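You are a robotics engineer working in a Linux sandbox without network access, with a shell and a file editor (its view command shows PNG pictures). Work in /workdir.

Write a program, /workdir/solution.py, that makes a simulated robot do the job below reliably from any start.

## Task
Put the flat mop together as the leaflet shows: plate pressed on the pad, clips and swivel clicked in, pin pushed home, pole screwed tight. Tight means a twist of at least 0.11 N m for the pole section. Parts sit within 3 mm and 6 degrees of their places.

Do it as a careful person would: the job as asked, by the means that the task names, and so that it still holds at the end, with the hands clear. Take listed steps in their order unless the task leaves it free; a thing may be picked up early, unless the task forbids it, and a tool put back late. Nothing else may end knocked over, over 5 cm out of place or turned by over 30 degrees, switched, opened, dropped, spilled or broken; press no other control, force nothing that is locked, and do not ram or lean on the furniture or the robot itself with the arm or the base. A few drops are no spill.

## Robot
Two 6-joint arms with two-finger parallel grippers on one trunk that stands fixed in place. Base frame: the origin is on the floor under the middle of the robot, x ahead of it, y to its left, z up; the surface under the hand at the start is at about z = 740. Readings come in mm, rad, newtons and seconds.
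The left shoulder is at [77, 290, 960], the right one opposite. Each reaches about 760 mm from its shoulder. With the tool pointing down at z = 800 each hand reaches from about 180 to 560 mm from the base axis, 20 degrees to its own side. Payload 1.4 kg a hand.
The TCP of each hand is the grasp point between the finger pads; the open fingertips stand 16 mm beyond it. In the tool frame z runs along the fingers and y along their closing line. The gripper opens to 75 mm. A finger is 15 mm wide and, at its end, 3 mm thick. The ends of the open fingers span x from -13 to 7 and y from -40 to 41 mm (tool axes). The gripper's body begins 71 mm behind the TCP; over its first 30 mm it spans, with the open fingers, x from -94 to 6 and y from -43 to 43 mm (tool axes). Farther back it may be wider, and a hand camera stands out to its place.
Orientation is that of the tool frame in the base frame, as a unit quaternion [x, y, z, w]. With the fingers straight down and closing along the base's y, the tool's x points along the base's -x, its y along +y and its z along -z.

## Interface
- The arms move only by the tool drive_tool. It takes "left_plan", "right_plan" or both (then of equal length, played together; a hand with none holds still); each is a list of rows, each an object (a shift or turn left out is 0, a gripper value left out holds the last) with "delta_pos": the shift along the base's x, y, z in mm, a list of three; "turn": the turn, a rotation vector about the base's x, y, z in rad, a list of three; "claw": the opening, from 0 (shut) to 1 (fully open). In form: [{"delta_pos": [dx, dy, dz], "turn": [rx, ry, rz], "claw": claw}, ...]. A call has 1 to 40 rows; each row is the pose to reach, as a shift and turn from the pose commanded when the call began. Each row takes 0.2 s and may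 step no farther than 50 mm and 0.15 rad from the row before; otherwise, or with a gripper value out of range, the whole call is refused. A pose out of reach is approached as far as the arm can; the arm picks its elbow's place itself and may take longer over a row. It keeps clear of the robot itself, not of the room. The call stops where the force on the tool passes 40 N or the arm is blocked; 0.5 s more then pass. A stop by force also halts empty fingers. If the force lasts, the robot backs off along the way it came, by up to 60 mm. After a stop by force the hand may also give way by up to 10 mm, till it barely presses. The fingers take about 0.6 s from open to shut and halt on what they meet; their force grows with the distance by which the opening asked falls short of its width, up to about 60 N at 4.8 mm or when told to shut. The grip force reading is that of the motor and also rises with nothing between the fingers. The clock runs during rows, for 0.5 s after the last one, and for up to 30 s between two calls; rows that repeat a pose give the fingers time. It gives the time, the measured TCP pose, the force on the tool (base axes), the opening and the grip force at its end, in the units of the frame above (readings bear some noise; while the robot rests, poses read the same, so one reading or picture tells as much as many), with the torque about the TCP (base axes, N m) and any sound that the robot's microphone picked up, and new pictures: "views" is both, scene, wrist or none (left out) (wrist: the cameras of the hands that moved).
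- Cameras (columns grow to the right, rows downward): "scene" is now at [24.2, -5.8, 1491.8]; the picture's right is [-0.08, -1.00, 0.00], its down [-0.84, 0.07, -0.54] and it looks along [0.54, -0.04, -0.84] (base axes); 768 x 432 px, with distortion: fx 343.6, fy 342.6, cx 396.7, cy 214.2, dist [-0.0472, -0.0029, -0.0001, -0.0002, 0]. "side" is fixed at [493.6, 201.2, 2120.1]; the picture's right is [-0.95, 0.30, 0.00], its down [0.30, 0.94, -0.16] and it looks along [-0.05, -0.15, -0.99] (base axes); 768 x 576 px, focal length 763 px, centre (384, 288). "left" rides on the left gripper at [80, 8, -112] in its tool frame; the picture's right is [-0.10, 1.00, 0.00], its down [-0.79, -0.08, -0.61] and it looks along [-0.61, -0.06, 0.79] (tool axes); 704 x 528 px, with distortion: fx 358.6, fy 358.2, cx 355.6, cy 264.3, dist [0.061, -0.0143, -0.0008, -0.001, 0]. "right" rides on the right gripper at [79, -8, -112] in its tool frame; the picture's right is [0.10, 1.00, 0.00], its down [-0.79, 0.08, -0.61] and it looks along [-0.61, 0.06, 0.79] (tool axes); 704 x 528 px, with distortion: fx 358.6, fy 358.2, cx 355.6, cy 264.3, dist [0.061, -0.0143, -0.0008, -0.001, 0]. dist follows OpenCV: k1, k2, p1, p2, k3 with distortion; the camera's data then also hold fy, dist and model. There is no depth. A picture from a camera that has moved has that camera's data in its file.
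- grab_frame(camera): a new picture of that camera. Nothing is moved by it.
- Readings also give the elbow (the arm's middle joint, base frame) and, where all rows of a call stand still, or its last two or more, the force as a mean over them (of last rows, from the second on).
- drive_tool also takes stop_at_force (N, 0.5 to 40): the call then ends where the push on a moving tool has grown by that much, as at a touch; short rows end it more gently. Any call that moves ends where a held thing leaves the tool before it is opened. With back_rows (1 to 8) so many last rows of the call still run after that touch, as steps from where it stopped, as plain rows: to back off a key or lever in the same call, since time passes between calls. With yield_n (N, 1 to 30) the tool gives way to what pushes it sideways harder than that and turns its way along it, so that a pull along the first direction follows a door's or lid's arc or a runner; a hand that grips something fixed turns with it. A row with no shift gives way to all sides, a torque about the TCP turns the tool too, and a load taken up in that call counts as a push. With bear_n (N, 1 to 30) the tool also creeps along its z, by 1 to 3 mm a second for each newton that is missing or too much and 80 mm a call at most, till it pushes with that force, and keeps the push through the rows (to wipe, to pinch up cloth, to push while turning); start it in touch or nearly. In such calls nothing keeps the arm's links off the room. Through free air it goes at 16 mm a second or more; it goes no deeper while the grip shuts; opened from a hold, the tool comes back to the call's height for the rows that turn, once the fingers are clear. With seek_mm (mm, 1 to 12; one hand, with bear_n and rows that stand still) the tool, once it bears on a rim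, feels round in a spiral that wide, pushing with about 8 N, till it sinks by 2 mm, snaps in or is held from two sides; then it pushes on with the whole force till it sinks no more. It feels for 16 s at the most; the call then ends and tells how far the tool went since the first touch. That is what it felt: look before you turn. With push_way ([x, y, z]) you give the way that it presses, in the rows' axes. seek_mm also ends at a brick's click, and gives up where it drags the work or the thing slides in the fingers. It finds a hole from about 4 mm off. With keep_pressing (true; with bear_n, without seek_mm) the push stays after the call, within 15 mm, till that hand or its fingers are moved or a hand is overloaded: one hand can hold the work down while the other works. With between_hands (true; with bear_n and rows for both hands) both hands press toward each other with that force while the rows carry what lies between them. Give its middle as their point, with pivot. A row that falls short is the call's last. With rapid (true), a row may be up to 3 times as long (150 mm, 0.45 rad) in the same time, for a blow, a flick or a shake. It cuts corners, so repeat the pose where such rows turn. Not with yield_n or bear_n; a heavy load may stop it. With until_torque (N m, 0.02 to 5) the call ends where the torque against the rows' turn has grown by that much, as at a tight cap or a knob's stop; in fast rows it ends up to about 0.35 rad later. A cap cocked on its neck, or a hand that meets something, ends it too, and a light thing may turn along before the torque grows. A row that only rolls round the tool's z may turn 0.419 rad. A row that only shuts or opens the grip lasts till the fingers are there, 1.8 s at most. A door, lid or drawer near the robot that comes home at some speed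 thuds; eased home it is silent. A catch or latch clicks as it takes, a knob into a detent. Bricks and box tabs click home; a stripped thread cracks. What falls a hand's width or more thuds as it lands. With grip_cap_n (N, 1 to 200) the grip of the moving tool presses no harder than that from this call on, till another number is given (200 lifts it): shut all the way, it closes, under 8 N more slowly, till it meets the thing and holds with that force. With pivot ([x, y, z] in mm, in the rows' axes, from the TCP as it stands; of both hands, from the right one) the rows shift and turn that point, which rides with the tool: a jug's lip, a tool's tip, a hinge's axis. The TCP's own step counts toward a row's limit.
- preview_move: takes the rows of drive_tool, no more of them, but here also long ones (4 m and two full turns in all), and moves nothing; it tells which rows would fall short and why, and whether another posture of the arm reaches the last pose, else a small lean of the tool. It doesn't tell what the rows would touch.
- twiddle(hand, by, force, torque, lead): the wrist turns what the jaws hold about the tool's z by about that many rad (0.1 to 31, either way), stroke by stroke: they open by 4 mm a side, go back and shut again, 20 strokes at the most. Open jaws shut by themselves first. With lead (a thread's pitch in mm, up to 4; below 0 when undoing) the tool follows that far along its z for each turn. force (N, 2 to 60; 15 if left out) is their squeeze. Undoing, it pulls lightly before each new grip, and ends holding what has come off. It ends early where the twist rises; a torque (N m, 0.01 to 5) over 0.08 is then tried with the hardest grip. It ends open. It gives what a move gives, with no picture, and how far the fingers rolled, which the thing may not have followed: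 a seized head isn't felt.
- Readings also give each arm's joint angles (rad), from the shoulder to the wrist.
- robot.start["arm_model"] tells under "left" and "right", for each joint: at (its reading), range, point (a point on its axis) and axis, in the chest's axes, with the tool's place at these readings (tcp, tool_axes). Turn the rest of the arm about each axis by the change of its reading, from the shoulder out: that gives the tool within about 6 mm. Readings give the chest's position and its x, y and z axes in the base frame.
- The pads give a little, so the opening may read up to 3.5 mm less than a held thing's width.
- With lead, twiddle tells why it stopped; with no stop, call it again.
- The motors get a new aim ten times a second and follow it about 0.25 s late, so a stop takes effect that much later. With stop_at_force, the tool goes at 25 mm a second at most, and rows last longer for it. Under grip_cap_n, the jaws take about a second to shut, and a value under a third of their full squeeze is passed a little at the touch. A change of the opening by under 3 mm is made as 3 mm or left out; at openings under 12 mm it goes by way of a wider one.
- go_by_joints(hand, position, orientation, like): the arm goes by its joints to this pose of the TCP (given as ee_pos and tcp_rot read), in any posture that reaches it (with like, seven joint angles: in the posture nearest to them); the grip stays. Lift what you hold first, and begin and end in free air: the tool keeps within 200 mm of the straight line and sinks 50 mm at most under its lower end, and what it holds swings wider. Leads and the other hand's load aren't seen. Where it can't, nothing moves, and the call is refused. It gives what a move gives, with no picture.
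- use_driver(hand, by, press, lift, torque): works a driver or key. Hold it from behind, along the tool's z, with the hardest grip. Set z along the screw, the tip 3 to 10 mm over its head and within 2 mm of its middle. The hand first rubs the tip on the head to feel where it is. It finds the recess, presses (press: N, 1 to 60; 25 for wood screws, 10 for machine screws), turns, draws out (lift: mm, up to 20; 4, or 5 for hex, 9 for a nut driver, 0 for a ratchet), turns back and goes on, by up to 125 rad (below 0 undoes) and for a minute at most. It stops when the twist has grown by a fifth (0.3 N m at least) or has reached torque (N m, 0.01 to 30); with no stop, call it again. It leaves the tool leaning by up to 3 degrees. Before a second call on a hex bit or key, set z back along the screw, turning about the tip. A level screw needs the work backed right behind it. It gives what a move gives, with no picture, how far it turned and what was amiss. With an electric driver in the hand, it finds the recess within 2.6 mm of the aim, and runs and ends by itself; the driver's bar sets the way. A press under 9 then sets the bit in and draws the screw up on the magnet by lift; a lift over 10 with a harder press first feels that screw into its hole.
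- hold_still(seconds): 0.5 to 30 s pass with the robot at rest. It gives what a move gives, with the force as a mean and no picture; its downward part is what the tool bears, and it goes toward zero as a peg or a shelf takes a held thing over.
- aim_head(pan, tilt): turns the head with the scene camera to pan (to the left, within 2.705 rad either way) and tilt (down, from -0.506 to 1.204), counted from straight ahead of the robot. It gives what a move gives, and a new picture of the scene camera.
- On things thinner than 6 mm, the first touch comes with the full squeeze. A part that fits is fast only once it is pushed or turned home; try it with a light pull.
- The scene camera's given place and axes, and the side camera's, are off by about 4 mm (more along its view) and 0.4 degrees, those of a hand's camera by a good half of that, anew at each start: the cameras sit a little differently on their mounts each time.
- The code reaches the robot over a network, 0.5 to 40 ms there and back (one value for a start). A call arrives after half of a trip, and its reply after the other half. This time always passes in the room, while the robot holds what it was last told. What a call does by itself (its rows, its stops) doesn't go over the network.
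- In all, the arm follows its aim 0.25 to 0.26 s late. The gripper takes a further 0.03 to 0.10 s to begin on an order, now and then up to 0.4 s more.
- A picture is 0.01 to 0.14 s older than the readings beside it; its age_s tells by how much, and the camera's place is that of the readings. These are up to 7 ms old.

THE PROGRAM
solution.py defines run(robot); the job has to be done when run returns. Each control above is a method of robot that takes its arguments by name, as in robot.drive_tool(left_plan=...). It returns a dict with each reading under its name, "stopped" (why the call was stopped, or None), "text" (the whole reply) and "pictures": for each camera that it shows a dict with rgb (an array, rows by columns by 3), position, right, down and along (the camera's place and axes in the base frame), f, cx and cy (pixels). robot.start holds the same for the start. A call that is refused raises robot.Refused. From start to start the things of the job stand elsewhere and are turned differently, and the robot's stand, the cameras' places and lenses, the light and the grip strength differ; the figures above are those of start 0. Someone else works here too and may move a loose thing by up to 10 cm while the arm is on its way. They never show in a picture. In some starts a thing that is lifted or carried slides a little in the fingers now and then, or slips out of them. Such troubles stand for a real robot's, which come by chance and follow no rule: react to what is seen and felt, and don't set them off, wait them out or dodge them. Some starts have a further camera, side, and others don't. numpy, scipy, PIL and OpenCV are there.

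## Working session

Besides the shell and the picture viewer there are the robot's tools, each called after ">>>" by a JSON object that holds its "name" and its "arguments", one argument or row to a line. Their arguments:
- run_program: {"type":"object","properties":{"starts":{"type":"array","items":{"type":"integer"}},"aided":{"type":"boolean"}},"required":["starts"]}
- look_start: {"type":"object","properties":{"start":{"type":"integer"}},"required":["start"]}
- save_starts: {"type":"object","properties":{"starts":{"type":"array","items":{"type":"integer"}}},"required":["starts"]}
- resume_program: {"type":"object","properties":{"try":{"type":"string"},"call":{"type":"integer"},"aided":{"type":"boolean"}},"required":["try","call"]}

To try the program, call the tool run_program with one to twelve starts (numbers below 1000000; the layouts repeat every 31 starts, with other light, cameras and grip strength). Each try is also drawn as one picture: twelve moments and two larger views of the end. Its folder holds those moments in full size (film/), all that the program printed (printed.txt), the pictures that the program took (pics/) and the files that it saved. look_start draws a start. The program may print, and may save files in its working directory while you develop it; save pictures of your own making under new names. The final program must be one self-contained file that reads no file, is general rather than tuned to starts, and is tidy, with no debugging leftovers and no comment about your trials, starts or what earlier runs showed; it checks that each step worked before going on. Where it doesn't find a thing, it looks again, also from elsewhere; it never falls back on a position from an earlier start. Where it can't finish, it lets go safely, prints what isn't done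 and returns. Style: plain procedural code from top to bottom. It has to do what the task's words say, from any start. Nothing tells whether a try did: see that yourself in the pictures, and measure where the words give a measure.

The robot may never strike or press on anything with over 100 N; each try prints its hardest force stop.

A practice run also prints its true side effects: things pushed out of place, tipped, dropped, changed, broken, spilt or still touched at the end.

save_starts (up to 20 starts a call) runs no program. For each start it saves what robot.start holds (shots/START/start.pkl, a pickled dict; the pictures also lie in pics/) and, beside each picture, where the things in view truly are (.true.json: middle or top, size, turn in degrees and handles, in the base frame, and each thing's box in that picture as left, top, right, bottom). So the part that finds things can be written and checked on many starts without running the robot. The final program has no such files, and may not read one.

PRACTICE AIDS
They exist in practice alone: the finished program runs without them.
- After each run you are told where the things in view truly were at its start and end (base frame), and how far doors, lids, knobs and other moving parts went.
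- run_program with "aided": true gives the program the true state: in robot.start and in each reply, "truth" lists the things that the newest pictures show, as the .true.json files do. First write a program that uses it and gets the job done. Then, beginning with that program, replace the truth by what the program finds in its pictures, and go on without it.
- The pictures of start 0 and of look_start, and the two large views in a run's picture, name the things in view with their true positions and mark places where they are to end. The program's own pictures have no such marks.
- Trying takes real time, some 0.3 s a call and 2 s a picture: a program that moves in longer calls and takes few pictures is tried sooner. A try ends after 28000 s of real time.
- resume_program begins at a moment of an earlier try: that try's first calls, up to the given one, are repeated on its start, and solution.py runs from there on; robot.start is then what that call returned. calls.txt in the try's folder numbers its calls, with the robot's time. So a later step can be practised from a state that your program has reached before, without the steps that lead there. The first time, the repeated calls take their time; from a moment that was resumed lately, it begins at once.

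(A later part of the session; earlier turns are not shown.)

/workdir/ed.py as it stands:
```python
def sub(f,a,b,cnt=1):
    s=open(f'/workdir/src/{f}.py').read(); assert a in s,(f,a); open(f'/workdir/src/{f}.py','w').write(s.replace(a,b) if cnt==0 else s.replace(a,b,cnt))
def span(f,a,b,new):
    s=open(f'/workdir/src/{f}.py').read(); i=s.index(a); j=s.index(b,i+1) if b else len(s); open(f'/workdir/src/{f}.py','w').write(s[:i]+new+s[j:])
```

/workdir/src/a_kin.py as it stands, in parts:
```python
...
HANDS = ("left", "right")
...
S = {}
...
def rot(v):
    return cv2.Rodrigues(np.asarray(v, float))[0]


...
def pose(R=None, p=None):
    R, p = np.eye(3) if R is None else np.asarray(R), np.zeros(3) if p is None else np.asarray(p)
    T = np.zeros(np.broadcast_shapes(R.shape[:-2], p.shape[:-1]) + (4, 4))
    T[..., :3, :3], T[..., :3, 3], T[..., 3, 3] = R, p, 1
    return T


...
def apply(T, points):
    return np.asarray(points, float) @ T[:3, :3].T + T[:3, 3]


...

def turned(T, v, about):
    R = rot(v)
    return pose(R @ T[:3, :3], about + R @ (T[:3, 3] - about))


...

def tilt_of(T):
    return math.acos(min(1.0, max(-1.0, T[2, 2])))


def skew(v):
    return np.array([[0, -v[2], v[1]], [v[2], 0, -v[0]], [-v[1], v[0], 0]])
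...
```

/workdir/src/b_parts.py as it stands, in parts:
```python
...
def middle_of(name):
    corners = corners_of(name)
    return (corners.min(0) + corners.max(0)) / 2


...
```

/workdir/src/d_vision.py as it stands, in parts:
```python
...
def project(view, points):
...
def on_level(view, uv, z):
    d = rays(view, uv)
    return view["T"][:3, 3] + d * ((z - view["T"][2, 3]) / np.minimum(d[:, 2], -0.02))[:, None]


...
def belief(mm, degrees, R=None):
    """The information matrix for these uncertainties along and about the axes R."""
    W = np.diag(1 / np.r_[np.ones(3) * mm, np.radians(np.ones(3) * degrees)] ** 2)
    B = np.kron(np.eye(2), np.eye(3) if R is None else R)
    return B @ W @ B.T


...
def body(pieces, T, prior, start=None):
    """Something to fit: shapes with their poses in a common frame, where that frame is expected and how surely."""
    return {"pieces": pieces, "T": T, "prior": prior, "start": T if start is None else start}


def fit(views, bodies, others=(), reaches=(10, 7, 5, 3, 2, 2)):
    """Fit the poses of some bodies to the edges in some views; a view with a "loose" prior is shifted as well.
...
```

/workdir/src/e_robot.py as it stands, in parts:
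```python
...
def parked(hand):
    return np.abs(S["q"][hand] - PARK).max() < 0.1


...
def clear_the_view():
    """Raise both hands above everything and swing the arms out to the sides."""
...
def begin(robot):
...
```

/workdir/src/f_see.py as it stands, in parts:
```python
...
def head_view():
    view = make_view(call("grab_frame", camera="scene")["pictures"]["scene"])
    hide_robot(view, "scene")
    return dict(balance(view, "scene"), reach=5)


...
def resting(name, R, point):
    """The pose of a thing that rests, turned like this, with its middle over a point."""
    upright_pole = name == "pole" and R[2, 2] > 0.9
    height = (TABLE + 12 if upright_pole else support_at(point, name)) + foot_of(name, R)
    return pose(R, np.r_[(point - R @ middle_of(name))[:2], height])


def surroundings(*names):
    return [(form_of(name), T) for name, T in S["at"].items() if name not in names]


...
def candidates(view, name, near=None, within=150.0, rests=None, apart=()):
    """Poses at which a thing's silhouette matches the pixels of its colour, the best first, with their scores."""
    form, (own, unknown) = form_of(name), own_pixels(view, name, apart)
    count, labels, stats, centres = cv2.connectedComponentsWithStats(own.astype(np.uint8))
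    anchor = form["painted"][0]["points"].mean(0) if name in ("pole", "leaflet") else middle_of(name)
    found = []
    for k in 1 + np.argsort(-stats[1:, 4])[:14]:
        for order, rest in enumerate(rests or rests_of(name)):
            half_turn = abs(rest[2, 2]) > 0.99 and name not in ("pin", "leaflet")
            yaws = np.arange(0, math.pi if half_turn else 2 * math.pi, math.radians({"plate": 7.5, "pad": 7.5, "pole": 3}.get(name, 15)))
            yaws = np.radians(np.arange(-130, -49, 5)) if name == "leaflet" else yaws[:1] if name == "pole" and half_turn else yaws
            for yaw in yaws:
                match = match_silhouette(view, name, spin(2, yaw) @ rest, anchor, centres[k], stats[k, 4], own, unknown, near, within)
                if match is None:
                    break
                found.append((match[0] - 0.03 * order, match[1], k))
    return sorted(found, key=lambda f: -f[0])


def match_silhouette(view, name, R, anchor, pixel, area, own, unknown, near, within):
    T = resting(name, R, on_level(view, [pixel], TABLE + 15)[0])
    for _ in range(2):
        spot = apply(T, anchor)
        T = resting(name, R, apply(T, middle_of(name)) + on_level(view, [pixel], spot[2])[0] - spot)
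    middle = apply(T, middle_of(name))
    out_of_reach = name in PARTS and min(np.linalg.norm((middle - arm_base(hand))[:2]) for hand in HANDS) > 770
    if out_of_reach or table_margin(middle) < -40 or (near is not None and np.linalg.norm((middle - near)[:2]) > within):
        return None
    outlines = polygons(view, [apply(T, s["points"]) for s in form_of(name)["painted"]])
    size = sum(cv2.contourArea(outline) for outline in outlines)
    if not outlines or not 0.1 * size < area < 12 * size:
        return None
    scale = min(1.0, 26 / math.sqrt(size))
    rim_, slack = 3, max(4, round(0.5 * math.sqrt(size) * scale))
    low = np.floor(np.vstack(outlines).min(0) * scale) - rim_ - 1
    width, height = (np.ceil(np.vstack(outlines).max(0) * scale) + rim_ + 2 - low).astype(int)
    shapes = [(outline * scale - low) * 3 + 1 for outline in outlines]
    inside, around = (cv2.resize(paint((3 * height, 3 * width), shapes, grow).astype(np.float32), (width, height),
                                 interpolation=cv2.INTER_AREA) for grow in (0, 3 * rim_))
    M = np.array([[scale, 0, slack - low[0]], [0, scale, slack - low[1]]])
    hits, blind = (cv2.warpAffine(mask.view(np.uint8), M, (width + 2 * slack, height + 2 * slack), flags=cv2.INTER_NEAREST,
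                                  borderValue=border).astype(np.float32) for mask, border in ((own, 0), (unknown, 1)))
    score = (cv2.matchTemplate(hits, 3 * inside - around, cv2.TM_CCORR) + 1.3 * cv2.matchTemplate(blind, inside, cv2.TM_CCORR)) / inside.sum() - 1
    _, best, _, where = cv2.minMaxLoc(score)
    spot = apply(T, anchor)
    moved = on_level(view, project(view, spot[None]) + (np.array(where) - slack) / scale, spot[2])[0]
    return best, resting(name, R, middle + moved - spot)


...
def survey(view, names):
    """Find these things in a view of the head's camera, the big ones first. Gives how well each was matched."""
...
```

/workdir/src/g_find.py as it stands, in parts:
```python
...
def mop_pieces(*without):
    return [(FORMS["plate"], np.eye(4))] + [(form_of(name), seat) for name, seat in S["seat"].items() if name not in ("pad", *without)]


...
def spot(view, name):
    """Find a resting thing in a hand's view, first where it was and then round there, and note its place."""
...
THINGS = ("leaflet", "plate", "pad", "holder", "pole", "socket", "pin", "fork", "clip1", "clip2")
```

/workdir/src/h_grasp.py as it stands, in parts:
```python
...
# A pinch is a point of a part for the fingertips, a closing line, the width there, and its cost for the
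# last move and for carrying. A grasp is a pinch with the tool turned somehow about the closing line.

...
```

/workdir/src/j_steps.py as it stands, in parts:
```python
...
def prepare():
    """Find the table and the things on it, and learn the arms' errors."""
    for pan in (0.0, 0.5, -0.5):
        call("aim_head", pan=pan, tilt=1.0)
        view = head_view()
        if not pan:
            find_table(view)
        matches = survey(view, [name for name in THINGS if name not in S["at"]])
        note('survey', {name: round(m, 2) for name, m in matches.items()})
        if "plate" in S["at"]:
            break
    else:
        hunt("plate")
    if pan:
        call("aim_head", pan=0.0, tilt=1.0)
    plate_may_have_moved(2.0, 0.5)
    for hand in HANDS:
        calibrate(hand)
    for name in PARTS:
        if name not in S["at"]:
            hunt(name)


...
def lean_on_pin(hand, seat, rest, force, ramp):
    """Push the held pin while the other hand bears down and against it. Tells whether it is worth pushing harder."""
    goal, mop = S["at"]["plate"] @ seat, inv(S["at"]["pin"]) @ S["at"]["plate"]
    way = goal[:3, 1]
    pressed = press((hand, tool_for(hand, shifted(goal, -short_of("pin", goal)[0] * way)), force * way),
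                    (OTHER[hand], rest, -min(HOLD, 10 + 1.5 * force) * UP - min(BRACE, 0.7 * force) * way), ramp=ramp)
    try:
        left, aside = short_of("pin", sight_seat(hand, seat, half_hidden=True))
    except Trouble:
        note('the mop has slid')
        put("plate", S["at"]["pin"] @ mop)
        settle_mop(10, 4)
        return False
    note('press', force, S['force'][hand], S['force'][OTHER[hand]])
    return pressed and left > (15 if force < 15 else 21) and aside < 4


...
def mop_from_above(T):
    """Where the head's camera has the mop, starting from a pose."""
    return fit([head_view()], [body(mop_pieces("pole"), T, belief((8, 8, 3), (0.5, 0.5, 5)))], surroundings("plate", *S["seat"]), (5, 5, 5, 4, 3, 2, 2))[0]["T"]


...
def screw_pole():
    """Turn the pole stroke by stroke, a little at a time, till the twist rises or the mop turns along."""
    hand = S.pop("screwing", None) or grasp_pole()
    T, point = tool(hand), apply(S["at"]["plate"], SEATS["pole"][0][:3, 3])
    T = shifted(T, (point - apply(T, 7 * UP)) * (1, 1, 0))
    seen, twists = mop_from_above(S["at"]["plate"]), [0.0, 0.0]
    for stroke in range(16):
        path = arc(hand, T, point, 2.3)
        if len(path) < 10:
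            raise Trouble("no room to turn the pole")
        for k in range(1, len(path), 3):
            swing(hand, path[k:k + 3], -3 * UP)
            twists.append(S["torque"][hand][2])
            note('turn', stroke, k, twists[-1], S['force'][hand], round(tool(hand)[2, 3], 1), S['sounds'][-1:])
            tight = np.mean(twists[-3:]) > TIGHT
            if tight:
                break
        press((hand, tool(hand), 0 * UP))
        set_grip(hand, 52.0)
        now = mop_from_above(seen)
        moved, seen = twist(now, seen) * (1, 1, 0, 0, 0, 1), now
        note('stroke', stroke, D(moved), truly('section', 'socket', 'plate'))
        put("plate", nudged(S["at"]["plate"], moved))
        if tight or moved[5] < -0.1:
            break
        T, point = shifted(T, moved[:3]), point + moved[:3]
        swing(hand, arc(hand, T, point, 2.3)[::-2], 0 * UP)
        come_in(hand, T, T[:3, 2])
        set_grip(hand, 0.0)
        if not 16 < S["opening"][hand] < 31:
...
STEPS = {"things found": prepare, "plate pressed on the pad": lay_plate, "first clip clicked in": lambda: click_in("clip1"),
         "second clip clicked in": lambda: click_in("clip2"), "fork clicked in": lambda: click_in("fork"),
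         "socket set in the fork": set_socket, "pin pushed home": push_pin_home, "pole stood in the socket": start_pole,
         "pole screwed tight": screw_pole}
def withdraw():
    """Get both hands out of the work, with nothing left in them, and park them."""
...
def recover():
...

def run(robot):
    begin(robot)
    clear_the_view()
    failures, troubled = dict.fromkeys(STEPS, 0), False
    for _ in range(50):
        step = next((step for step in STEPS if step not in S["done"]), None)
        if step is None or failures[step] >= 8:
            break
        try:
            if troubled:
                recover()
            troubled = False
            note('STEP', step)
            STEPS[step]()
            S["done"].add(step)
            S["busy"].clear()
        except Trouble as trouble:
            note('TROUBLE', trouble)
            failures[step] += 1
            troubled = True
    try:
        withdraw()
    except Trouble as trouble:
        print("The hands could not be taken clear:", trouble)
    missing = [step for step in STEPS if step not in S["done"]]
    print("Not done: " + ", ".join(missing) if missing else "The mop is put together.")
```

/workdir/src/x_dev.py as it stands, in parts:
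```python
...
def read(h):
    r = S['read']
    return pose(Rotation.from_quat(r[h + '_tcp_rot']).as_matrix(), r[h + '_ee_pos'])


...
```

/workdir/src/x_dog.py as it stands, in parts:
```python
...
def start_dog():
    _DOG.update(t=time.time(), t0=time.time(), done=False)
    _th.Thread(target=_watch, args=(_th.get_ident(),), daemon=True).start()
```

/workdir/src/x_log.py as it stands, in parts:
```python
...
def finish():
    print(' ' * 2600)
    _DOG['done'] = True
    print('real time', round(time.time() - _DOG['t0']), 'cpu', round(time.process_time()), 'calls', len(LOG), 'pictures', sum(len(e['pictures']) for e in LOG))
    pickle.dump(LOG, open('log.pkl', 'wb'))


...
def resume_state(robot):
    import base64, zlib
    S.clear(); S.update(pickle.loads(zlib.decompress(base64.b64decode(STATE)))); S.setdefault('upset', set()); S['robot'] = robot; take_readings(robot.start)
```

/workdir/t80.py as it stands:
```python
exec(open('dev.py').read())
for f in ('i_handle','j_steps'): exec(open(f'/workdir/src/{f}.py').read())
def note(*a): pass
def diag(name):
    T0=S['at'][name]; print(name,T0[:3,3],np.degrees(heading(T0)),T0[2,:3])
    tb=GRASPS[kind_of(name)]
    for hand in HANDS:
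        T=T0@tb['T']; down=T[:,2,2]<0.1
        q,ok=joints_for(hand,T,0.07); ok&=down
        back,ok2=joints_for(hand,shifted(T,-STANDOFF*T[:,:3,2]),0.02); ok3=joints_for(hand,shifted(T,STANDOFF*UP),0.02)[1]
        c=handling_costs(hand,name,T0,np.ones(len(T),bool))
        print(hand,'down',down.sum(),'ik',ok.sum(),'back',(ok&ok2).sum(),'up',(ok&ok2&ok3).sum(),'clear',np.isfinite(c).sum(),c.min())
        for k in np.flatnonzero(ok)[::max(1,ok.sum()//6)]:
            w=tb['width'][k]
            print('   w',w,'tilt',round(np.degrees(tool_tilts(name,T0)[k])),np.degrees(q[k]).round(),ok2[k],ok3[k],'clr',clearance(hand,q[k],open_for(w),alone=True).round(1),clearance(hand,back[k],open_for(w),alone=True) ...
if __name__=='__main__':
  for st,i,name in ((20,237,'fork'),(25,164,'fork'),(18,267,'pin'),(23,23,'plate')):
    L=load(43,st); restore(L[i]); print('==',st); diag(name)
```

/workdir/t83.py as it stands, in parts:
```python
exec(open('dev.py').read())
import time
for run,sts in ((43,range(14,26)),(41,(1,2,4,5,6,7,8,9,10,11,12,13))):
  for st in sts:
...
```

```bash
cd /workdir && sed -n 20,33p src/h_grasp.py && sed -n 168,200p src/h_grasp.py && PYTHONPATH=. python3 - <<'EOF'
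from ed import *
import re
sub('a_kin', 'import time\n', '')
sub('a_kin', '''def tilt_of(T):
    return math.acos(min(1.0, max(-1.0, T[2, 2])))


''', '')
sub('a_kin', '''def turned(T, v, about):
    R = rot(v)
    return pose(R @ T[:3, :3], about + R @ (T[:3, 3] - about))''', '''def turned(T, v, point):
    R = rot(v)
    return pose(R @ T[:3, :3], point + R @ (T[:3, 3] - point))''')
sub('e_robot', '''    except Trouble as trouble:
        note('press failed', trouble)
''', '''    except Trouble:
        note('press failed', sys.exc_info()[1])
''')
sub('f_see', '''    count, labels, stats, centres = cv2.connectedComponentsWithStats(own.astype(np.uint8))''', '''    stats, centres = cv2.connectedComponentsWithStats(own.astype(np.uint8))[2:]''')
sub('f_see', '''        spot = apply(T, anchor)
        T = resting(name, R, apply(T, middle_of(name)) + on_level(view, [pixel], spot[2])[0] - spot)''', '''        point = apply(T, anchor)
        T = resting(name, R, apply(T, middle_of(name)) + on_level(view, [pixel], point[2])[0] - point)''')
sub('f_see', '''    spot = apply(T, anchor)
    moved = on_level(view, project(view, spot[None]) + (np.array(where) - slack) / scale, spot[2])[0]
    return best, resting(name, R, middle + moved - spot)''', '''    point = apply(T, anchor)
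    moved = on_level(view, project(view, point[None]) + (np.array(where) - slack) / scale, point[2])[0]
    return best, resting(name, R, middle + moved - point)''')
s = open('src/h_grasp.py').read()
s = re.sub(r'(?<!")\bcarry\b(?!")', 'carrying', s).replace('"carry"', '"carrying"')
open('src/h_grasp.py', 'w').write(s)
sub('j_steps', '''        matches = survey(view, [name for name in THINGS if name not in S["at"]])
        note('survey', {name: round(m, 2) for name, m in matches.items()})
''', '''        survey(view, [name for name in THINGS if name not in S["at"]])
        note('survey', {name: T[:2, 3].round().tolist() for name, T in S['at'].items()})
''')
sub('j_steps', '    for stroke in range(16):', '    for _ in range(16):')
sub('j_steps', "note('turn', stroke, k,", "note('turn', _, k,")
sub('j_steps', "note('stroke', stroke, D(moved)", "note('stroke', _, D(moved)")
sub('j_steps', '''    return fit([head_view()], [body(mop_pieces("pole"), T, belief((8, 8, 3), (0.5, 0.5, 5)))], surroundings("plate", *S["seat"]), (5, 5, 5, 4, 3, 2, 2))[0]["T"]''',
'''    mop = body(mop_pieces("pole"), T, belief((8, 8, 3), (0.5, 0.5, 5)))
    return fit([head_view()], [mop], surroundings("plate", *S["seat"]), (5, 5, 5, 4, 3, 2, 2))[0]["T"]''')
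sub('j_steps', '''    """Find the table and the things on it, and learn the arms' errors."""
''', '''    """Find the table and the things on it, and learn the arms' errors."""
    if not any(parked(hand) for hand in HANDS):
        clear_the_view()
''')
span('j_steps', 'def run(robot):', None, '''# A picture that makes no sense may also end in a numerical error; that is met like any other trouble.
MISHAPS = (Trouble, ArithmeticError, LookupError, ValueError, cv2.error)


def run(robot):
    begin(robot)
    failures, trouble = dict.fromkeys(STEPS, 0), None
    for _ in range(50):
        step = next((step for step in STEPS if step not in S["done"]), None)
        if step is None or failures[step] >= 8:
            break
        try:
            if trouble:
                recover()
            note('STEP', step)
            STEPS[step]()
            S["done"].add(step)
            S["busy"].clear()
            trouble = None
        except MISHAPS as mishap:
            note('TROUBLE', mishap, '' if isinstance(mishap, Trouble) else traceback.format_exc())
            failures[step] += 1
            trouble = mishap
    for _ in range(3):
        try:
            withdraw()
            break
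        except MISHAPS as mishap:
            print("The hands aren't clear yet:", mishap)
    missing = [step for step in STEPS if step not in S["done"]]
    print(f"Not done: {', '.join(missing)}. Last trouble: {trouble}." if missing else "The mop is put together.")
''')
EOF
grep -n '"carry"\|\bcarry\b' src/[a-h]_*.py; grep -n "tilt_of" src/*.py dev.py t80.py dry.py| head; cat mk.sh b.sh; head -5 src/x_dog.py
```

```text
IDEAL_TILT = {"plate": 0.1, "clip": 0.0, "fork": 0.1, "socket": 0.5, "pin": 0.6, "pole": 1.08}
STANDOFF, SPARE, RELAY = 45.0, 22.0, 1.5
# Where the mop is to lie: across the left arm's reach for the clips, and then nearly end on, so that the hands can face each other.
ACROSS, END_ON = (pose(spin(2, turn), (x, y, TABLE + PAD_TOP)) for x, y, turn in ((385, 60, 0.95), (375, 15, 0.35)))


def grasp_table(kind):
    rows = [(pose(frame(np.cross(axis, (0, 0, 1) if abs(axis[2]) < 0.5 else EY), s * np.asarray(axis)) @ spin(1, a), point)
             @ pose(None, (0, 0, -7)), width, last, carry)
            for point, axis, width, last, carry in PINCHES[kind] for s in (1, -1)
            for a in np.radians(np.arange(0, 360, 10 if kind in ("socket", "pole") else 5))]
    rows = [row for row in rows if kind != "pole" or abs(row[0][2, 2]) < 0.55]
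    return dict(zip(("T", "width", "last", "carry"), map(np.array, zip(*rows))))


def by_relay(name, onward, rests, wanted):
    """The costs of the wanted grasps if the part is set down on a free spot and taken anew for the way onward."""
    carry = GRASPS[kind_of(name)]["carry"]
    result = {hand: (np.full(len(carry), np.inf), np.tile(np.eye(4), (len(carry), 1, 1))) for hand in HANDS}
    for place, spot_cost in relay_places(name, rests):
        from_above = tool_tilts(name, place) < 1.2
        then = min((cost + carry + handling_costs(hand, name, place, cost < cost[from_above].min(initial=np.inf) + 3)).min()
                   for hand, (cost, _) in onward.items()) if onward else 0.0
        for hand in HANDS:
            cost, places = result[hand]
            least = then + 0.5 * spot_cost + RELAY
            total = least + handling_costs(hand, name, place, wanted[hand] & (least < cost))
            places[total < cost] = place
            np.minimum(cost, total, out=cost)
    return result


def cheapest(here, onward):
    return min((((here[hand] + cost).min(), hand, (here[hand] + cost).argmin(), places[(here[hand] + cost).argmin()])
                for hand, (cost, places) in onward.items()), key=lambda choice: choice[0])


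def pick_costs(name):
    carry = GRASPS[kind_of(name)]["carry"]
    here = {hand: handling_costs(hand, name, S["at"][name], np.isfinite(carry)) + carry for hand in HANDS}
    least = min(cost.min() for cost in here.values())
    return here, {hand: cost < least + 5 for hand, cost in here.items()}


def plan(name, goals, depth=STANDOFF):
    """How to take a part next: (hand, grasp, where to, whether that is its goal)."""
    (here, good), at_goal = pick_costs(name), goal_costs(name, goals, depth)
#!/bin/bash
cd /workdir; cat $(for f in "$@"; do echo src/$f.py; done) > solution.py
#!/bin/bash
cd /workdir; ./mk.sh a_kin b_shapes b_parts c_plan d_vision e_robot f_see g_find h_grasp i_handle j_steps x_dog x_log "$@"; python3 -m py_compile solution.py && python3 -m pyflakes solution.py 2>/dev/null | head

# ---- development watchdog
import threading as _th, ctypes as _ct
_DOG = {'t': time.time(), 'in_call': False, 'n': 0, 't0': time.time(), 'limit': 3300}
```

```bash
cd /workdir && sed -i 's/^import threading as _th, ctypes as _ct/import threading as _th, ctypes as _ct, time, sys, traceback/' src/x_dog.py && grep -n "py_object" src/x_dog.py && cat > src/r1.py <<'EOF'


_run = run


def run(robot):
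    start_dog(); robot = Spy(robot)
    def first(robot):
        resume_state(robot)
        for k in list(STEPS)[9:]: del STEPS[k]
        recover()
    globals().update(begin=first)
    try:
        _run(robot)
    finally:
        finish()
EOF
sed -i '1i import time, sys' dev.py; cat src/m1.py; python3 final.py; sed -n 1,8p solution.py; sed -n '/^PINCHES/,/^IDEAL/p' solution.py | cut -c1-160; timeout 250 python3 dry.py 0 2 1 0 | tail -5
```

```text
15:            _ct.pythonapi.PyThreadState_SetAsyncExc(_ct.c_ulong(ident), _ct.py_object(Watchdog))


_run = run


def run(robot):
    start_dog(); robot = Spy(robot)
    try:
        _run(robot)
    finally:
        finish()
unused top: ['run']
twice: []
lines 2926 longest 148 over150 0
import itertools
import math
import re

import cv2
import numpy as np
from scipy.linalg import block_diag
from scipy.spatial import ConvexHull
PINCHES = {
    "plate": [((0, 0, z), axis, width, cost, cost) for z, cost in ((21, 0), (22.5, 0.3), (24, 0.7)) for axis, width in ((EX, 48.6), (EY, 40.6))],
    "clip": [((0, 0, z), axis, width, cost + more, cost + more) for z, cost in ((18, 0), (19.5, 0.3), (21, 0.7), (14, 0.2), (11, 0.5))
             for axis, width, more in ((EX, 26, 0), (EY, 62, 0.8))] + [((0, 0, -2), EY, 44, 9, 0.6)],
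    "fork": [((0, 0, 35), EY, 26, 0, 0), ((0, 0, 24), EX, 34, 0.6, 0.6), ((0, 0, 17), EX, 34, 9, 0.1)]
    + [((0, y, z), EX, 34, 9, 0.3) for y in (-4, 4) for z in (15, 20)] + [((0, y, 25.5), UP, 51, 9, 2.0) for y in (-8, 8)],
    "socket": [((0, 0, z), axis, 29, cost + 2.5 * axis[1] ** 2, cost) for z, cost in ((57, 0), (68, 0.4)) for axis in ROUND],
    "pin": [((0, -12, 0) + side * lift, np.cross(EY, side), 16, cost, cost) for side in (UP, -UP, EX, -EX)
            for lift, cost in ((1, 0.4), (2.5, 0), (4.5, 0.5), (6.5, 1.6))]
    + [((0, 5.6, 0) + side * lift, EY, 52.5, 9, cost) for side in (UP, -UP, EX, -EX) for lift, cost in ((2, 3.0), (3.5, 3.5))],
    "pole": [((0, 0, 170), axis, 21.6, 0, 0) for axis in ROUND],
}
IDEAL_TILT = {"plate": 0.1, "clip": 0.0, "fork": 0.1, "socket": 0.5, "pin": 0.6, "pole": 1.08}
0 aside-socket plate b3.1 clip1 clip2 b1.2 fork2 socket pin pole 13
1 plate b2.9 clip1 clip2 b1.0 fork1 socket pin1 pole 9
```

>>> {"name": "run_program", "arguments": {
  "starts": [310,311,312,313,314,315,316,317,318,319,320,321]
}}

```text
start 310: the program ran to its end; ended at 1273 s after 808 calls; force stops 0; side effects: none; picture: runs/047_start310/film.png
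truly, at the start (base frame, mm): mop pad middle [515.0, -30.0, 744.0], turned -90.0 degrees; mop plate middle [352.0, -10.0, 752.0], turned -82.0 degrees; pole socket middle [485.0, -92.0, 791.0], turned -106.0 degrees; hinge pin middle [327.0, -330.0, 748.0], turned 114.0 degrees; end clip middle [396.0, 226.0, 751.0], turned 52.0 degrees; end clip middle [539.0, 362.0, 751.0], turned 51.0 degrees; swivel fork middle [476.0, 206.0, 753.0], turned 11.0 degrees; pole section middle [508.0, -352.0, 885.0], turned -101.0 degrees; mop parts holder middle [516.0, -313.0, 758.0], turned -101.0 degrees
truly, at the end (base frame, mm): mop pad middle [441.0, 2.0, 744.0], turned -159.0 degrees; mop plate middle [441.0, 1.0, 761.0], turned -160.0 degrees; pole socket middle [441.0, 1.0, 819.0], turned 18.0 degrees; hinge pin middle [444.0, -8.0, 791.0], turned 19.0 degrees; end clip middle [567.0, 48.0, 764.0], turned 19.0 degrees; end clip middle [314.0, -45.0, 764.0], turned 20.0 degrees; swivel fork middle [441.0, 1.0, 778.0], turned -160.0 degrees; pole section middle [441.0, 1.0, 968.0], turned -12.0 degrees
The mop is put together.

start 311: the program ran to its end; ended at 1134 s after 734 calls; force stops 0; side effects: none; picture: runs/047_start311/film.png
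truly, at the start (base frame, mm): mop pad middle [452.0, -125.0, 744.0], turned -95.0 degrees; mop plate middle [252.0, -83.0, 752.0], turned -85.0 degrees; pole socket middle [311.0, -317.0, 782.0], turned 49.0 degrees; hinge pin middle [233.0, -350.0, 748.0], turned -29.0 degrees; end clip middle [269.0, 143.0, 751.0], turned 91.0 degrees; end clip middle [501.0, 179.0, 751.0], turned -94.0 degrees; swivel fork middle [353.0, 156.0, 753.0], turned -121.0 degrees; pole section middle [325.0, -470.0, 885.0], turned -87.0 degrees; mop parts holder middle [323.0, -430.0, 758.0], turned -87.0 degrees; mop leaflet middle [674.0, -219.0, 873.0], turned -87.0 degrees
truly, at the end (base frame, mm): mop pad middle [374.0, 20.0, 744.0], turned -159.0 degrees; mop plate middle [373.0, 19.0, 761.0], turned -159.0 degrees; pole socket middle [373.0, 19.0, 819.0], turned 20.0 degrees; hinge pin middle [377.0, 11.0, 791.0], turned 21.0 degrees; end clip middle [500.0, 67.0, 764.0], turned -159.0 degrees; end clip middle [247.0, -28.0, 764.0], turned -159.0 degrees; swivel fork middle [373.0, 19.0, 778.0], turned 21.0 degrees; pole section middle [373.0, 18.0, 968.0], turned 75.0 degrees
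The mop is put together.

start 312: the program ran to its end; ended at 423 s after 221 calls; force stops 0; side effects: none; picture: runs/047_start312/film.png
truly, at the start (base frame, mm): mop pad middle [504.0, 46.0, 744.0], turned 103.0 degrees; mop plate middle [335.0, -13.0, 752.0], turned -89.0 degrees; pole socket middle [453.0, -73.0, 782.0], turned -118.0 degrees; hinge pin middle [349.0, -328.0, 748.0], turned 83.0 degrees; end clip middle [304.0, 447.0, 751.0], turned 69.0 degrees; end clip middle [559.0, 294.0, 751.0], turned 131.0 degrees; swivel fork middle [436.0, 327.0, 753.0], turned 167.0 degrees; pole section middle [449.0, -341.0, 885.0], turned -117.0 degrees; mop parts holder middle [467.0, -305.0, 758.0], turned -117.0 degrees; mop leaflet middle [735.0, 98.0, 873.0], turned -86.0 degrees
truly, at the end (base frame, mm): mop pad middle [504.0, 46.0, 744.0], turned 103.0 degrees; mop plate middle [336.0, 24.0, 752.0], turned -77.0 degrees; pole socket middle [349.0, -478.0, 782.0], turned -174.0 degrees; hinge pin middle [349.0, -328.0, 748.0], turned 83.0 degrees; end clip middle [304.0, 447.0, 751.0], turned 69.0 degrees; end clip middle [559.0, 294.0, 751.0], turned 131.0 degrees; swivel fork middle [436.0, 327.0, 753.0], turned 167.0 degrees; pole section middle [449.0, -341.0, 885.0], turned -117.0 degrees
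Not done: plate pressed on the pad, first clip clicked in, second clip clicked in, fork clicked in, socket set in the fork, pin pushed home, pole stood in the socket, pole screwed tight. Last trouble: the plate or the pad isn't where it should be.

start 313: the program ran to its end; ended at 1148 s after 746 calls; force stops 0; side effects: none; picture: runs/047_start313/film.png
truly, at the start (base frame, mm): mop pad middle [422.0, -52.0, 744.0], turned -99.0 degrees; mop plate middle [242.0, -43.0, 752.0], turned -97.0 degrees; pole socket middle [438.0, -520.0, 782.0], turned -65.0 degrees; hinge pin middle [524.0, -323.0, 748.0], turned -38.0 degrees; end clip middle [265.0, 194.0, 751.0], turned 87.0 degrees; end clip middle [335.0, 376.0, 751.0], turned -89.0 degrees; swivel fork middle [455.0, 202.0, 753.0], turned 126.0 degrees; pole section middle [341.0, -396.0, 885.0], turned -124.0 degrees; mop parts holder middle [363.0, -363.0, 758.0], turned -124.0 degrees; mop leaflet middle [656.0, -17.0, 873.0], turned -89.0 degrees
truly, at the end (base frame, mm): mop pad middle [360.0, 8.0, 744.0], turned -158.0 degrees; mop plate middle [358.0, 9.0, 761.0], turned -159.0 degrees; pole socket middle [358.0, 9.0, 819.0], turned 20.0 degrees; hinge pin middle [362.0, 0.0, 791.0], turned 20.0 degrees; end clip middle [233.0, -40.0, 764.0], turned 21.0 degrees; end clip middle [484.0, 58.0, 764.0], turned -158.0 degrees; swivel fork middle [358.0, 9.0, 778.0], turned 21.0 degrees; pole section middle [358.0, 9.0, 968.0], turned -42.0 degrees
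The mop is put together.

start 314: the program ran to its end; ended at 1064 s after 698 calls; force stops 0; side effects: none; picture: runs/047_start314/film.png
truly, at the start (base frame, mm): mop pad middle [432.0, 26.0, 744.0], turned 93.0 degrees; mop plate middle [265.0, 102.0, 752.0], turned -92.0 degrees; pole socket middle [292.0, -196.0, 782.0], turned 131.0 degrees; hinge pin middle [219.0, -156.0, 748.0], turned 55.0 degrees; end clip middle [315.0, 411.0, 751.0], turned 17.0 degrees; end clip middle [257.0, 358.0, 751.0], turned 179.0 degrees; swivel fork middle [467.0, 267.0, 753.0], turned 75.0 degrees; pole section middle [442.0, -287.0, 885.0], turned -83.0 degrees; mop parts holder middle [437.0, -248.0, 758.0], turned -83.0 degrees; mop leaflet middle [692.0, 15.0, 873.0], turned -89.0 degrees
truly, at the end (base frame, mm): mop pad middle [373.0, 8.0, 744.0], turned 12.0 degrees; mop plate middle [372.0, 9.0, 761.0], turned -168.0 degrees; pole socket middle [372.0, 9.0, 819.0], turned 10.0 degrees; hinge pin middle [374.0, -1.0, 791.0], turned 12.0 degrees; end clip middle [504.0, 37.0, 764.0], turned -168.0 degrees; end clip middle [240.0, -20.0, 764.0], turned 13.0 degrees; swivel fork middle [372.0, 9.0, 778.0], turned 12.0 degrees; pole section middle [372.0, 8.0, 968.0], turned -34.0 degrees
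The mop is put together.

start 315: the program ran to its end; ended at 1175 s after 747 calls; force stops 0; side effects: none; picture: runs/047_start315/film.png
truly, at the start (base frame, mm): mop pad middle [503.0, 24.0, 744.0], turned -89.0 degrees; mop plate middle [364.0, 4.0, 752.0], turned -89.0 degrees; pole socket middle [501.0, 37.0, 791.0], turned -31.0 degrees; hinge pin middle [633.0, -11.0, 748.0], turned -35.0 degrees; end clip middle [573.0, 246.0, 751.0], turned -54.0 degrees; end clip middle [479.0, 292.0, 751.0], turned 91.0 degrees; swivel fork middle [363.0, 303.0, 753.0], turned -179.0 degrees; pole section middle [510.0, -315.0, 885.0], turned -75.0 degrees; mop parts holder middle [500.0, -276.0, 758.0], turned -75.0 degrees
truly, at the end (base frame, mm): mop pad middle [424.0, 28.0, 744.0], turned -162.0 degrees; mop plate middle [424.0, 27.0, 761.0], turned -162.0 degrees; pole socket middle [424.0, 27.0, 819.0], turned -163.0 degrees; hinge pin middle [426.0, 18.0, 791.0], turned 17.0 degrees; end clip middle [552.0, 68.0, 764.0], turned -163.0 degrees; end clip middle [295.0, -14.0, 764.0], turned 18.0 degrees; swivel fork middle [424.0, 27.0, 778.0], turned -162.0 degrees; pole section middle [424.0, 27.0, 968.0], turned 0.0 degrees
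The mop is put together.

start 316: the program ran to its end; ended at 1310 s after 824 calls; force stops 0; side effects: none; picture: runs/047_start316/film.png
truly, at the start (base frame, mm): mop pad middle [510.0, -115.0, 744.0], turned -98.0 degrees; mop plate middle [314.0, -120.0, 752.0], turned -84.0 degrees; pole socket middle [464.0, -161.0, 791.0], turned 156.0 degrees; hinge pin middle [295.0, -502.0, 748.0], turned -147.0 degrees; end clip middle [343.0, 146.0, 751.0], turned 43.0 degrees; end clip middle [326.0, 300.0, 751.0], turned 62.0 degrees; swivel fork middle [486.0, 183.0, 753.0], turned -86.0 degrees; pole section middle [475.0, -440.0, 885.0], turned -53.0 degrees; mop parts holder middle [451.0, -408.0, 758.0], turned -53.0 degrees
truly, at the end (base frame, mm): mop pad middle [404.0, -5.0, 744.0], turned -158.0 degrees; mop plate middle [404.0, -6.0, 761.0], turned -158.0 degrees; pole socket middle [404.0, -6.0, 819.0], turned -160.0 degrees; hinge pin middle [407.0, -14.0, 791.0], turned 22.0 degrees; end clip middle [529.0, 44.0, 764.0], turned 21.0 degrees; end clip middle [278.0, -56.0, 764.0], turned 22.0 degrees; swivel fork middle [404.0, -6.0, 778.0], turned -158.0 degrees; pole section middle [404.0, -6.0, 968.0], turned 46.0 degrees
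The mop is put together.

start 317: the program ran to its end; ended at 601 s after 305 calls; force stops 0; side effects: none; picture: runs/047_start317/film.png
truly, at the start (base frame, mm): mop pad middle [523.0, 58.0, 744.0], turned -83.0 degrees; mop plate middle [334.0, 76.0, 752.0], turned -90.0 degrees; pole socket middle [617.0, -258.0, 782.0], turned 143.0 degrees; hinge pin middle [350.0, -240.0, 748.0], turned 124.0 degrees; end clip middle [348.0, 302.0, 751.0], turned -155.0 degrees; end clip middle [484.0, 413.0, 751.0], turned 116.0 degrees; swivel fork middle [462.0, 308.0, 753.0], turned -179.0 degrees; pole section middle [499.0, -265.0, 885.0], turned -68.0 degrees; mop parts holder middle [484.0, -228.0, 758.0], turned -68.0 degrees
truly, at the end (base frame, mm): mop pad middle [435.0, 15.0, 744.0], turned -160.0 degrees; mop plate middle [435.0, 14.0, 761.0], turned -161.0 degrees; pole socket middle [608.0, -186.0, 754.0], turned 178.0 degrees; hinge pin middle [350.0, -240.0, 748.0], turned 124.0 degrees; end clip middle [562.0, 59.0, 764.0], turned -161.0 degrees; end clip middle [308.0, -30.0, 764.0], turned 19.0 degrees; swivel fork middle [435.0, 14.0, 778.0], turned -161.0 degrees; pole section middle [499.0, -265.0, 885.0], turned -68.0 degrees
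Not done: socket set in the fork, pin pushed home, pole stood in the socket, pole screwed tight. Last trouble: the socket can't be taken as it lies.

start 318: the program ran to its end; ended at 1135 s after 744 calls; force stops 0; side effects: none; picture: runs/047_start318/film.png
truly, at the start (base frame, mm): mop pad middle [646.0, -30.0, 744.0], turned 104.0 degrees; mop plate middle [443.0, -7.0, 752.0], turned -77.0 degrees; pole socket middle [393.0, -232.0, 782.0], turned 35.0 degrees; hinge pin middle [484.0, -367.0, 748.0], turned -114.0 degrees; end clip middle [444.0, 261.0, 751.0], turned -10.0 degrees; end clip middle [408.0, 341.0, 751.0], turned 11.0 degrees; swivel fork middle [594.0, 200.0, 753.0], turned 61.0 degrees; pole section middle [609.0, -402.0, 885.0], turned -94.0 degrees; mop parts holder middle [612.0, -362.0, 758.0], turned -94.0 degrees
truly, at the end (base frame, mm): mop pad middle [469.0, -12.0, 744.0], turned 21.0 degrees; mop plate middle [469.0, -12.0, 761.0], turned -159.0 degrees; pole socket middle [469.0, -12.0, 819.0], turned -161.0 degrees; hinge pin middle [472.0, -20.0, 791.0], turned 20.0 degrees; end clip middle [595.0, 36.0, 764.0], turned -160.0 degrees; end clip middle [343.0, -59.0, 764.0], turned 20.0 degrees; swivel fork middle [469.0, -12.0, 778.0], turned 21.0 degrees; pole section middle [469.0, -12.0, 968.0], turned 4.0 degrees
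The mop is put together.

start 319: the program ran to its end; ended at 1173 s after 771 calls; force stops 0; side effects: none; picture: runs/047_start319/film.png
truly, at the start (base frame, mm): mop pad middle [522.0, 16.0, 744.0], turned 106.0 degrees; mop plate middle [304.0, 90.0, 752.0], turned -86.0 degrees; pole socket middle [432.0, -22.0, 782.0], turned -44.0 degrees; hinge pin middle [292.0, -197.0, 748.0], turned -81.0 degrees; end clip middle [430.0, 413.0, 751.0], turned 158.0 degrees; end clip middle [326.0, 311.0, 751.0], turned -71.0 degrees; swivel fork middle [575.0, 314.0, 753.0], turned -90.0 degrees; pole section middle [530.0, -352.0, 885.0], turned -93.0 degrees; mop parts holder middle [532.0, -312.0, 758.0], turned -93.0 degrees
truly, at the end (base frame, mm): mop pad middle [401.0, 73.0, 744.0], turned 18.0 degrees; mop plate middle [402.0, 72.0, 761.0], turned -162.0 degrees; pole socket middle [402.0, 72.0, 819.0], turned 16.0 degrees; hinge pin middle [405.0, 63.0, 791.0], turned 18.0 degrees; end clip middle [531.0, 113.0, 764.0], turned 18.0 degrees; end clip middle [273.0, 31.0, 764.0], turned -162.0 degrees; swivel fork middle [402.0, 72.0, 778.0], turned -162.0 degrees; pole section middle [402.0, 72.0, 968.0], turned 13.0 degrees
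The mop is put together.

start 320: the program ran to its end; ended at 1114 s after 721 calls; force stops 0; side effects: none; picture: runs/047_start320/film.png
truly, at the start (base frame, mm): mop pad middle [534.0, 150.0, 744.0], turned -91.0 degrees; mop plate middle [352.0, -36.0, 752.0], turned 86.0 degrees; pole socket middle [623.0, -247.0, 782.0], turned -175.0 degrees; hinge pin middle [278.0, -291.0, 748.0], turned -144.0 degrees; end clip middle [306.0, 364.0, 751.0], turned 146.0 degrees; end clip middle [381.0, 285.0, 751.0], turned 131.0 degrees; swivel fork middle [504.0, 410.0, 753.0], turned 5.0 degrees; pole section middle [561.0, -235.0, 885.0], turned -72.0 degrees; mop parts holder middle [549.0, -197.0, 758.0], turned -72.0 degrees
truly, at the end (base frame, mm): mop pad middle [404.0, 12.0, 744.0], turned -160.0 degrees; mop plate middle [404.0, 13.0, 761.0], turned 20.0 degrees; pole socket middle [404.0, 12.0, 819.0], turned -161.0 degrees; hinge pin middle [407.0, 4.0, 791.0], turned 19.0 degrees; end clip middle [278.0, -35.0, 764.0], turned 20.0 degrees; end clip middle [531.0, 60.0, 764.0], turned 21.0 degrees; swivel fork middle [404.0, 13.0, 778.0], turned 21.0 degrees; pole section middle [404.0, 12.0, 968.0], turned 18.0 degrees
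The mop is put together.

start 321: the program ran to its end; ended at 1140 s after 750 calls; force stops 0; side effects: none; picture: runs/047_start321/film.png
truly, at the start (base frame, mm): mop pad middle [394.0, -91.0, 744.0], turned -90.0 degrees; mop plate middle [243.0, -152.0, 752.0], turned -92.0 degrees; pole socket middle [352.0, -86.0, 791.0], turned 51.0 degrees; hinge pin middle [398.0, -549.0, 748.0], turned -13.0 degrees; end clip middle [271.0, 63.0, 751.0], turned -108.0 degrees; end clip middle [528.0, 52.0, 751.0], turned 128.0 degrees; swivel fork middle [397.0, 213.0, 753.0], turned 89.0 degrees; pole section middle [429.0, -450.0, 885.0], turned -80.0 degrees; mop parts holder middle [422.0, -411.0, 758.0], turned -80.0 degrees; mop leaflet middle [647.0, -229.0, 873.0], turned -89.0 degrees
truly, at the end (base frame, mm): mop pad middle [372.0, 30.0, 744.0], turned -163.0 degrees; mop plate middle [371.0, 31.0, 761.0], turned -163.0 degrees; pole socket middle [371.0, 31.0, 819.0], turned 16.0 degrees; hinge pin middle [374.0, 22.0, 791.0], turned 16.0 degrees; end clip middle [242.0, -9.0, 764.0], turned -163.0 degrees; end clip middle [500.0, 72.0, 764.0], turned -163.0 degrees; swivel fork middle [371.0, 31.0, 778.0], turned 17.0 degrees; pole section middle [371.0, 31.0, 968.0], turned 57.0 degrees
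The mop is put together.
```

View /workdir/runs/047_start312/film.png

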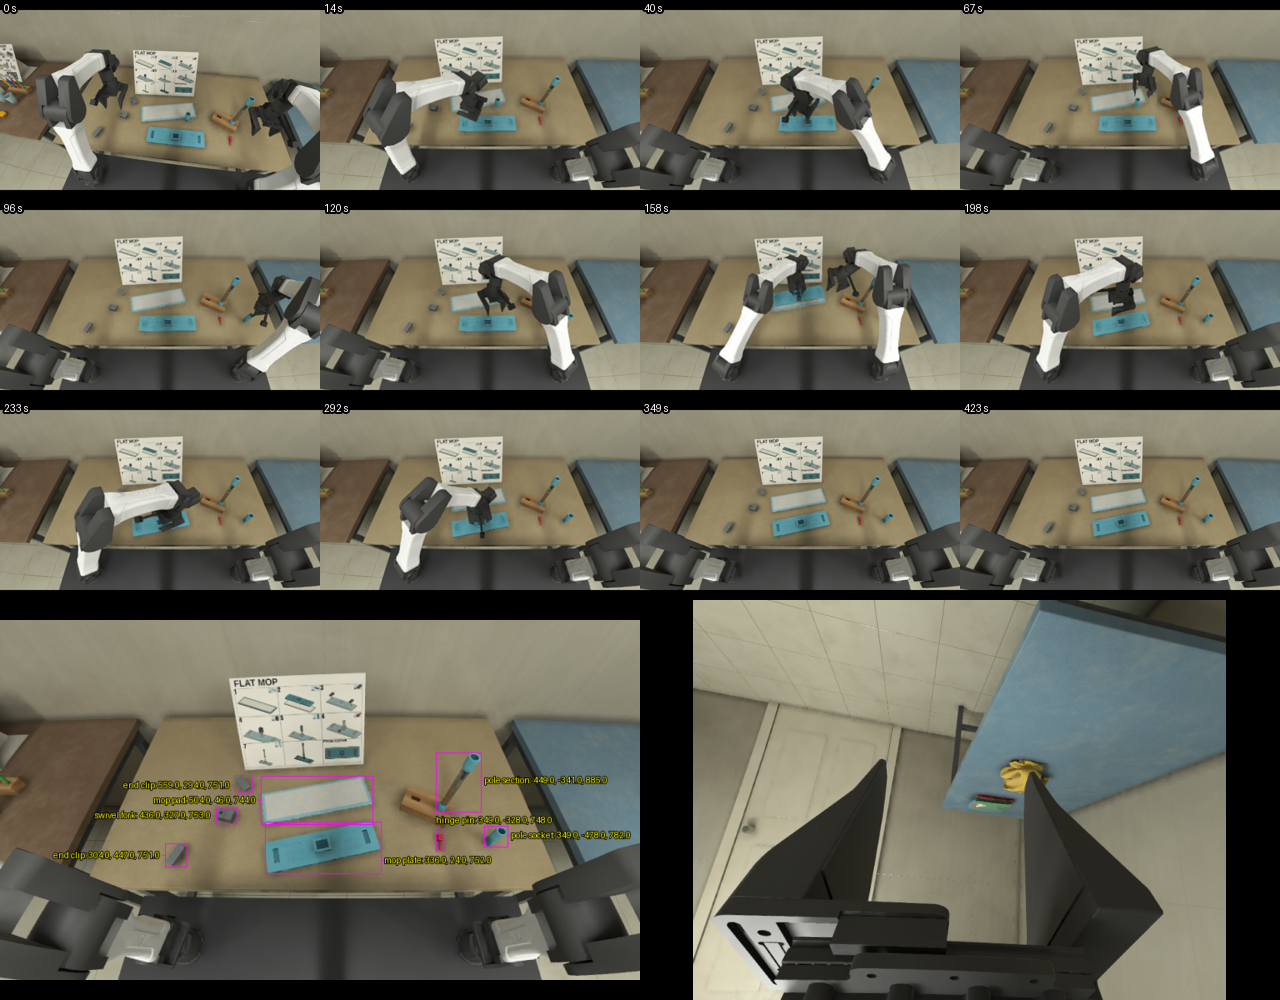

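View /workdir/runs/047_start317/film.png

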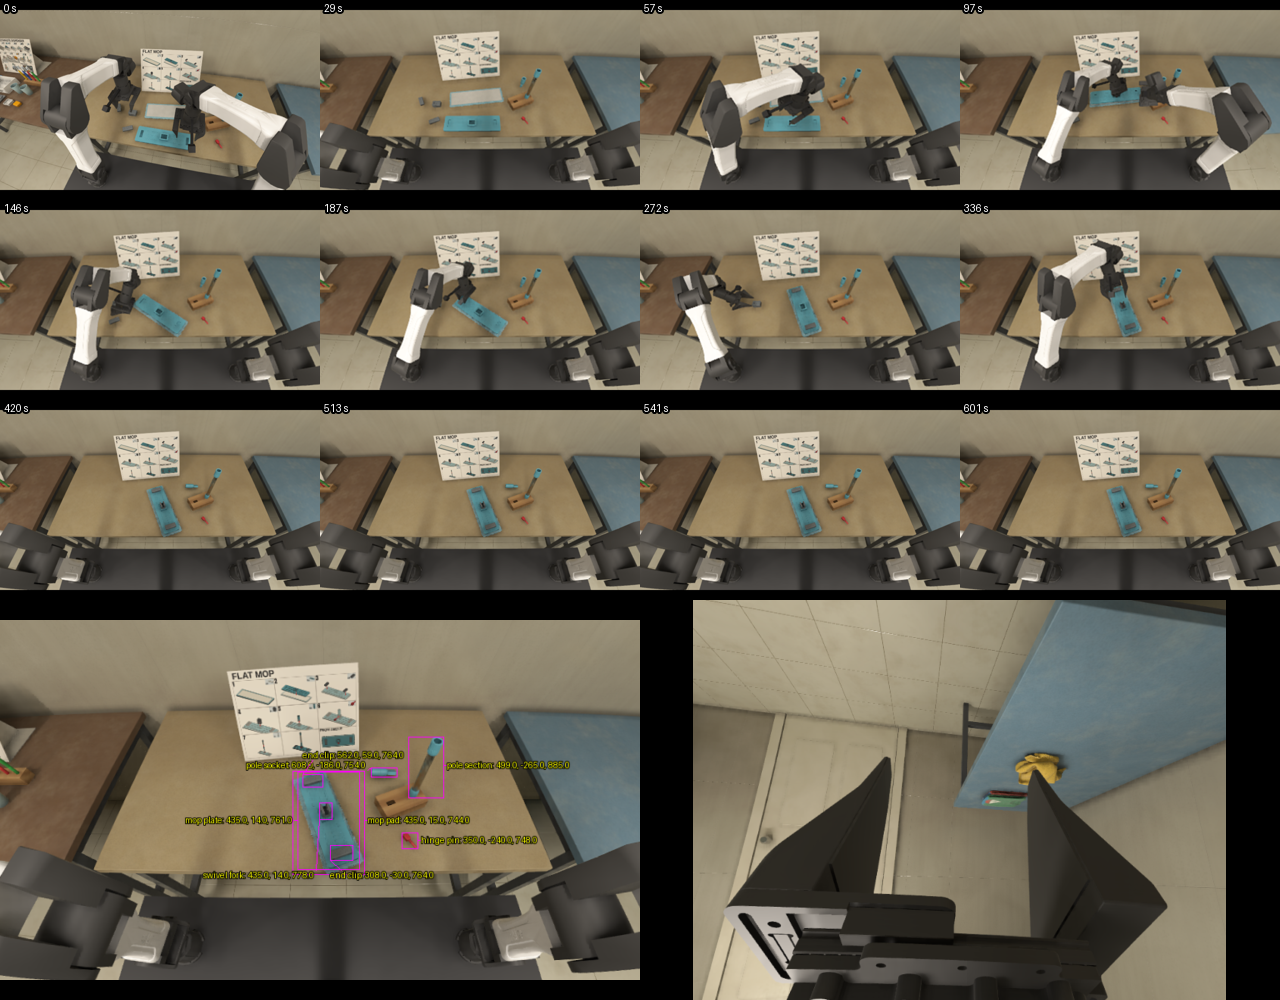

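```bash
cd /workdir && cp solution.py final_v1.py && ls runs/047_start312/pics | grep -v json | tr '\n' ' ' | cut -c1-1500; echo; ls runs/047_start317/pics | grep -v json | tail -40 | tr '\n' ' '; tail -3 runs/047_start317/calls.txt
```

```text
000_left.png 000_right.png 000_scene.png 000_side.png 004_scene.png 005_scene.png 008_left.png 010_left.png 013_left.png 018_right.png 020_right.png 023_right.png 025_right.png 028_right.png 030_right.png 039_scene.png 042_right.png 044_right.png 047_right.png 050_right.png 052_right.png 057_right.png 067_scene.png 070_left.png 074_right.png 078_left.png 080_left.png 085_left.png 087_left.png 090_left.png 092_right.png 095_right.png 096_left.png 114_scene.png 116_left.png 118_left.png 121_left.png 123_left.png 125_left.png 137_scene.png 139_left.png 141_left.png 143_left.png 150_scene.png 152_left.png 154_left.png 156_left.png 159_left.png 171_scene.png 173_left.png 175_left.png 177_left.png 179_left.png 182_left.png 187_left.png 189_left.png 192_left.png 194_right.png 196_right.png 197_left.png 215_scene.png 217_left.png 219_left.png 221_left.png 223_left.png 225_left.png 231_left.png 233_left.png 235_left.png 238_right.png 240_right.png 241_left.png 

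193_left.png 197_left.png 200_left.png 204_left.png 206_left.png 209_left.png 213_left.png 215_left.png 216_left.png 218_left.png 222_left.png 224_left.png 237_left.png 240_right.png 243_right.png 245_right.png 249_right.png 258_scene.png 260_right.png 263_right.png 266_right.png 269_left.png 276_scene.png 278_left.png 282_right.png 289_scene.png 291_left.png 294_right.png 301_scene.png 303_left.png 307_right.png 314_scene.png 316_left.png 319_right.png 326_scene.png 328_left.png 331_right.png 338_scene.png 340_left.png 343_right.png 303 592.7 s drive_tool
304 594.5 s drive_tool
305 601.2 s drive_tool
```

```bash
cd /workdir && ./b.sh m1
```

```text
(no output)
```

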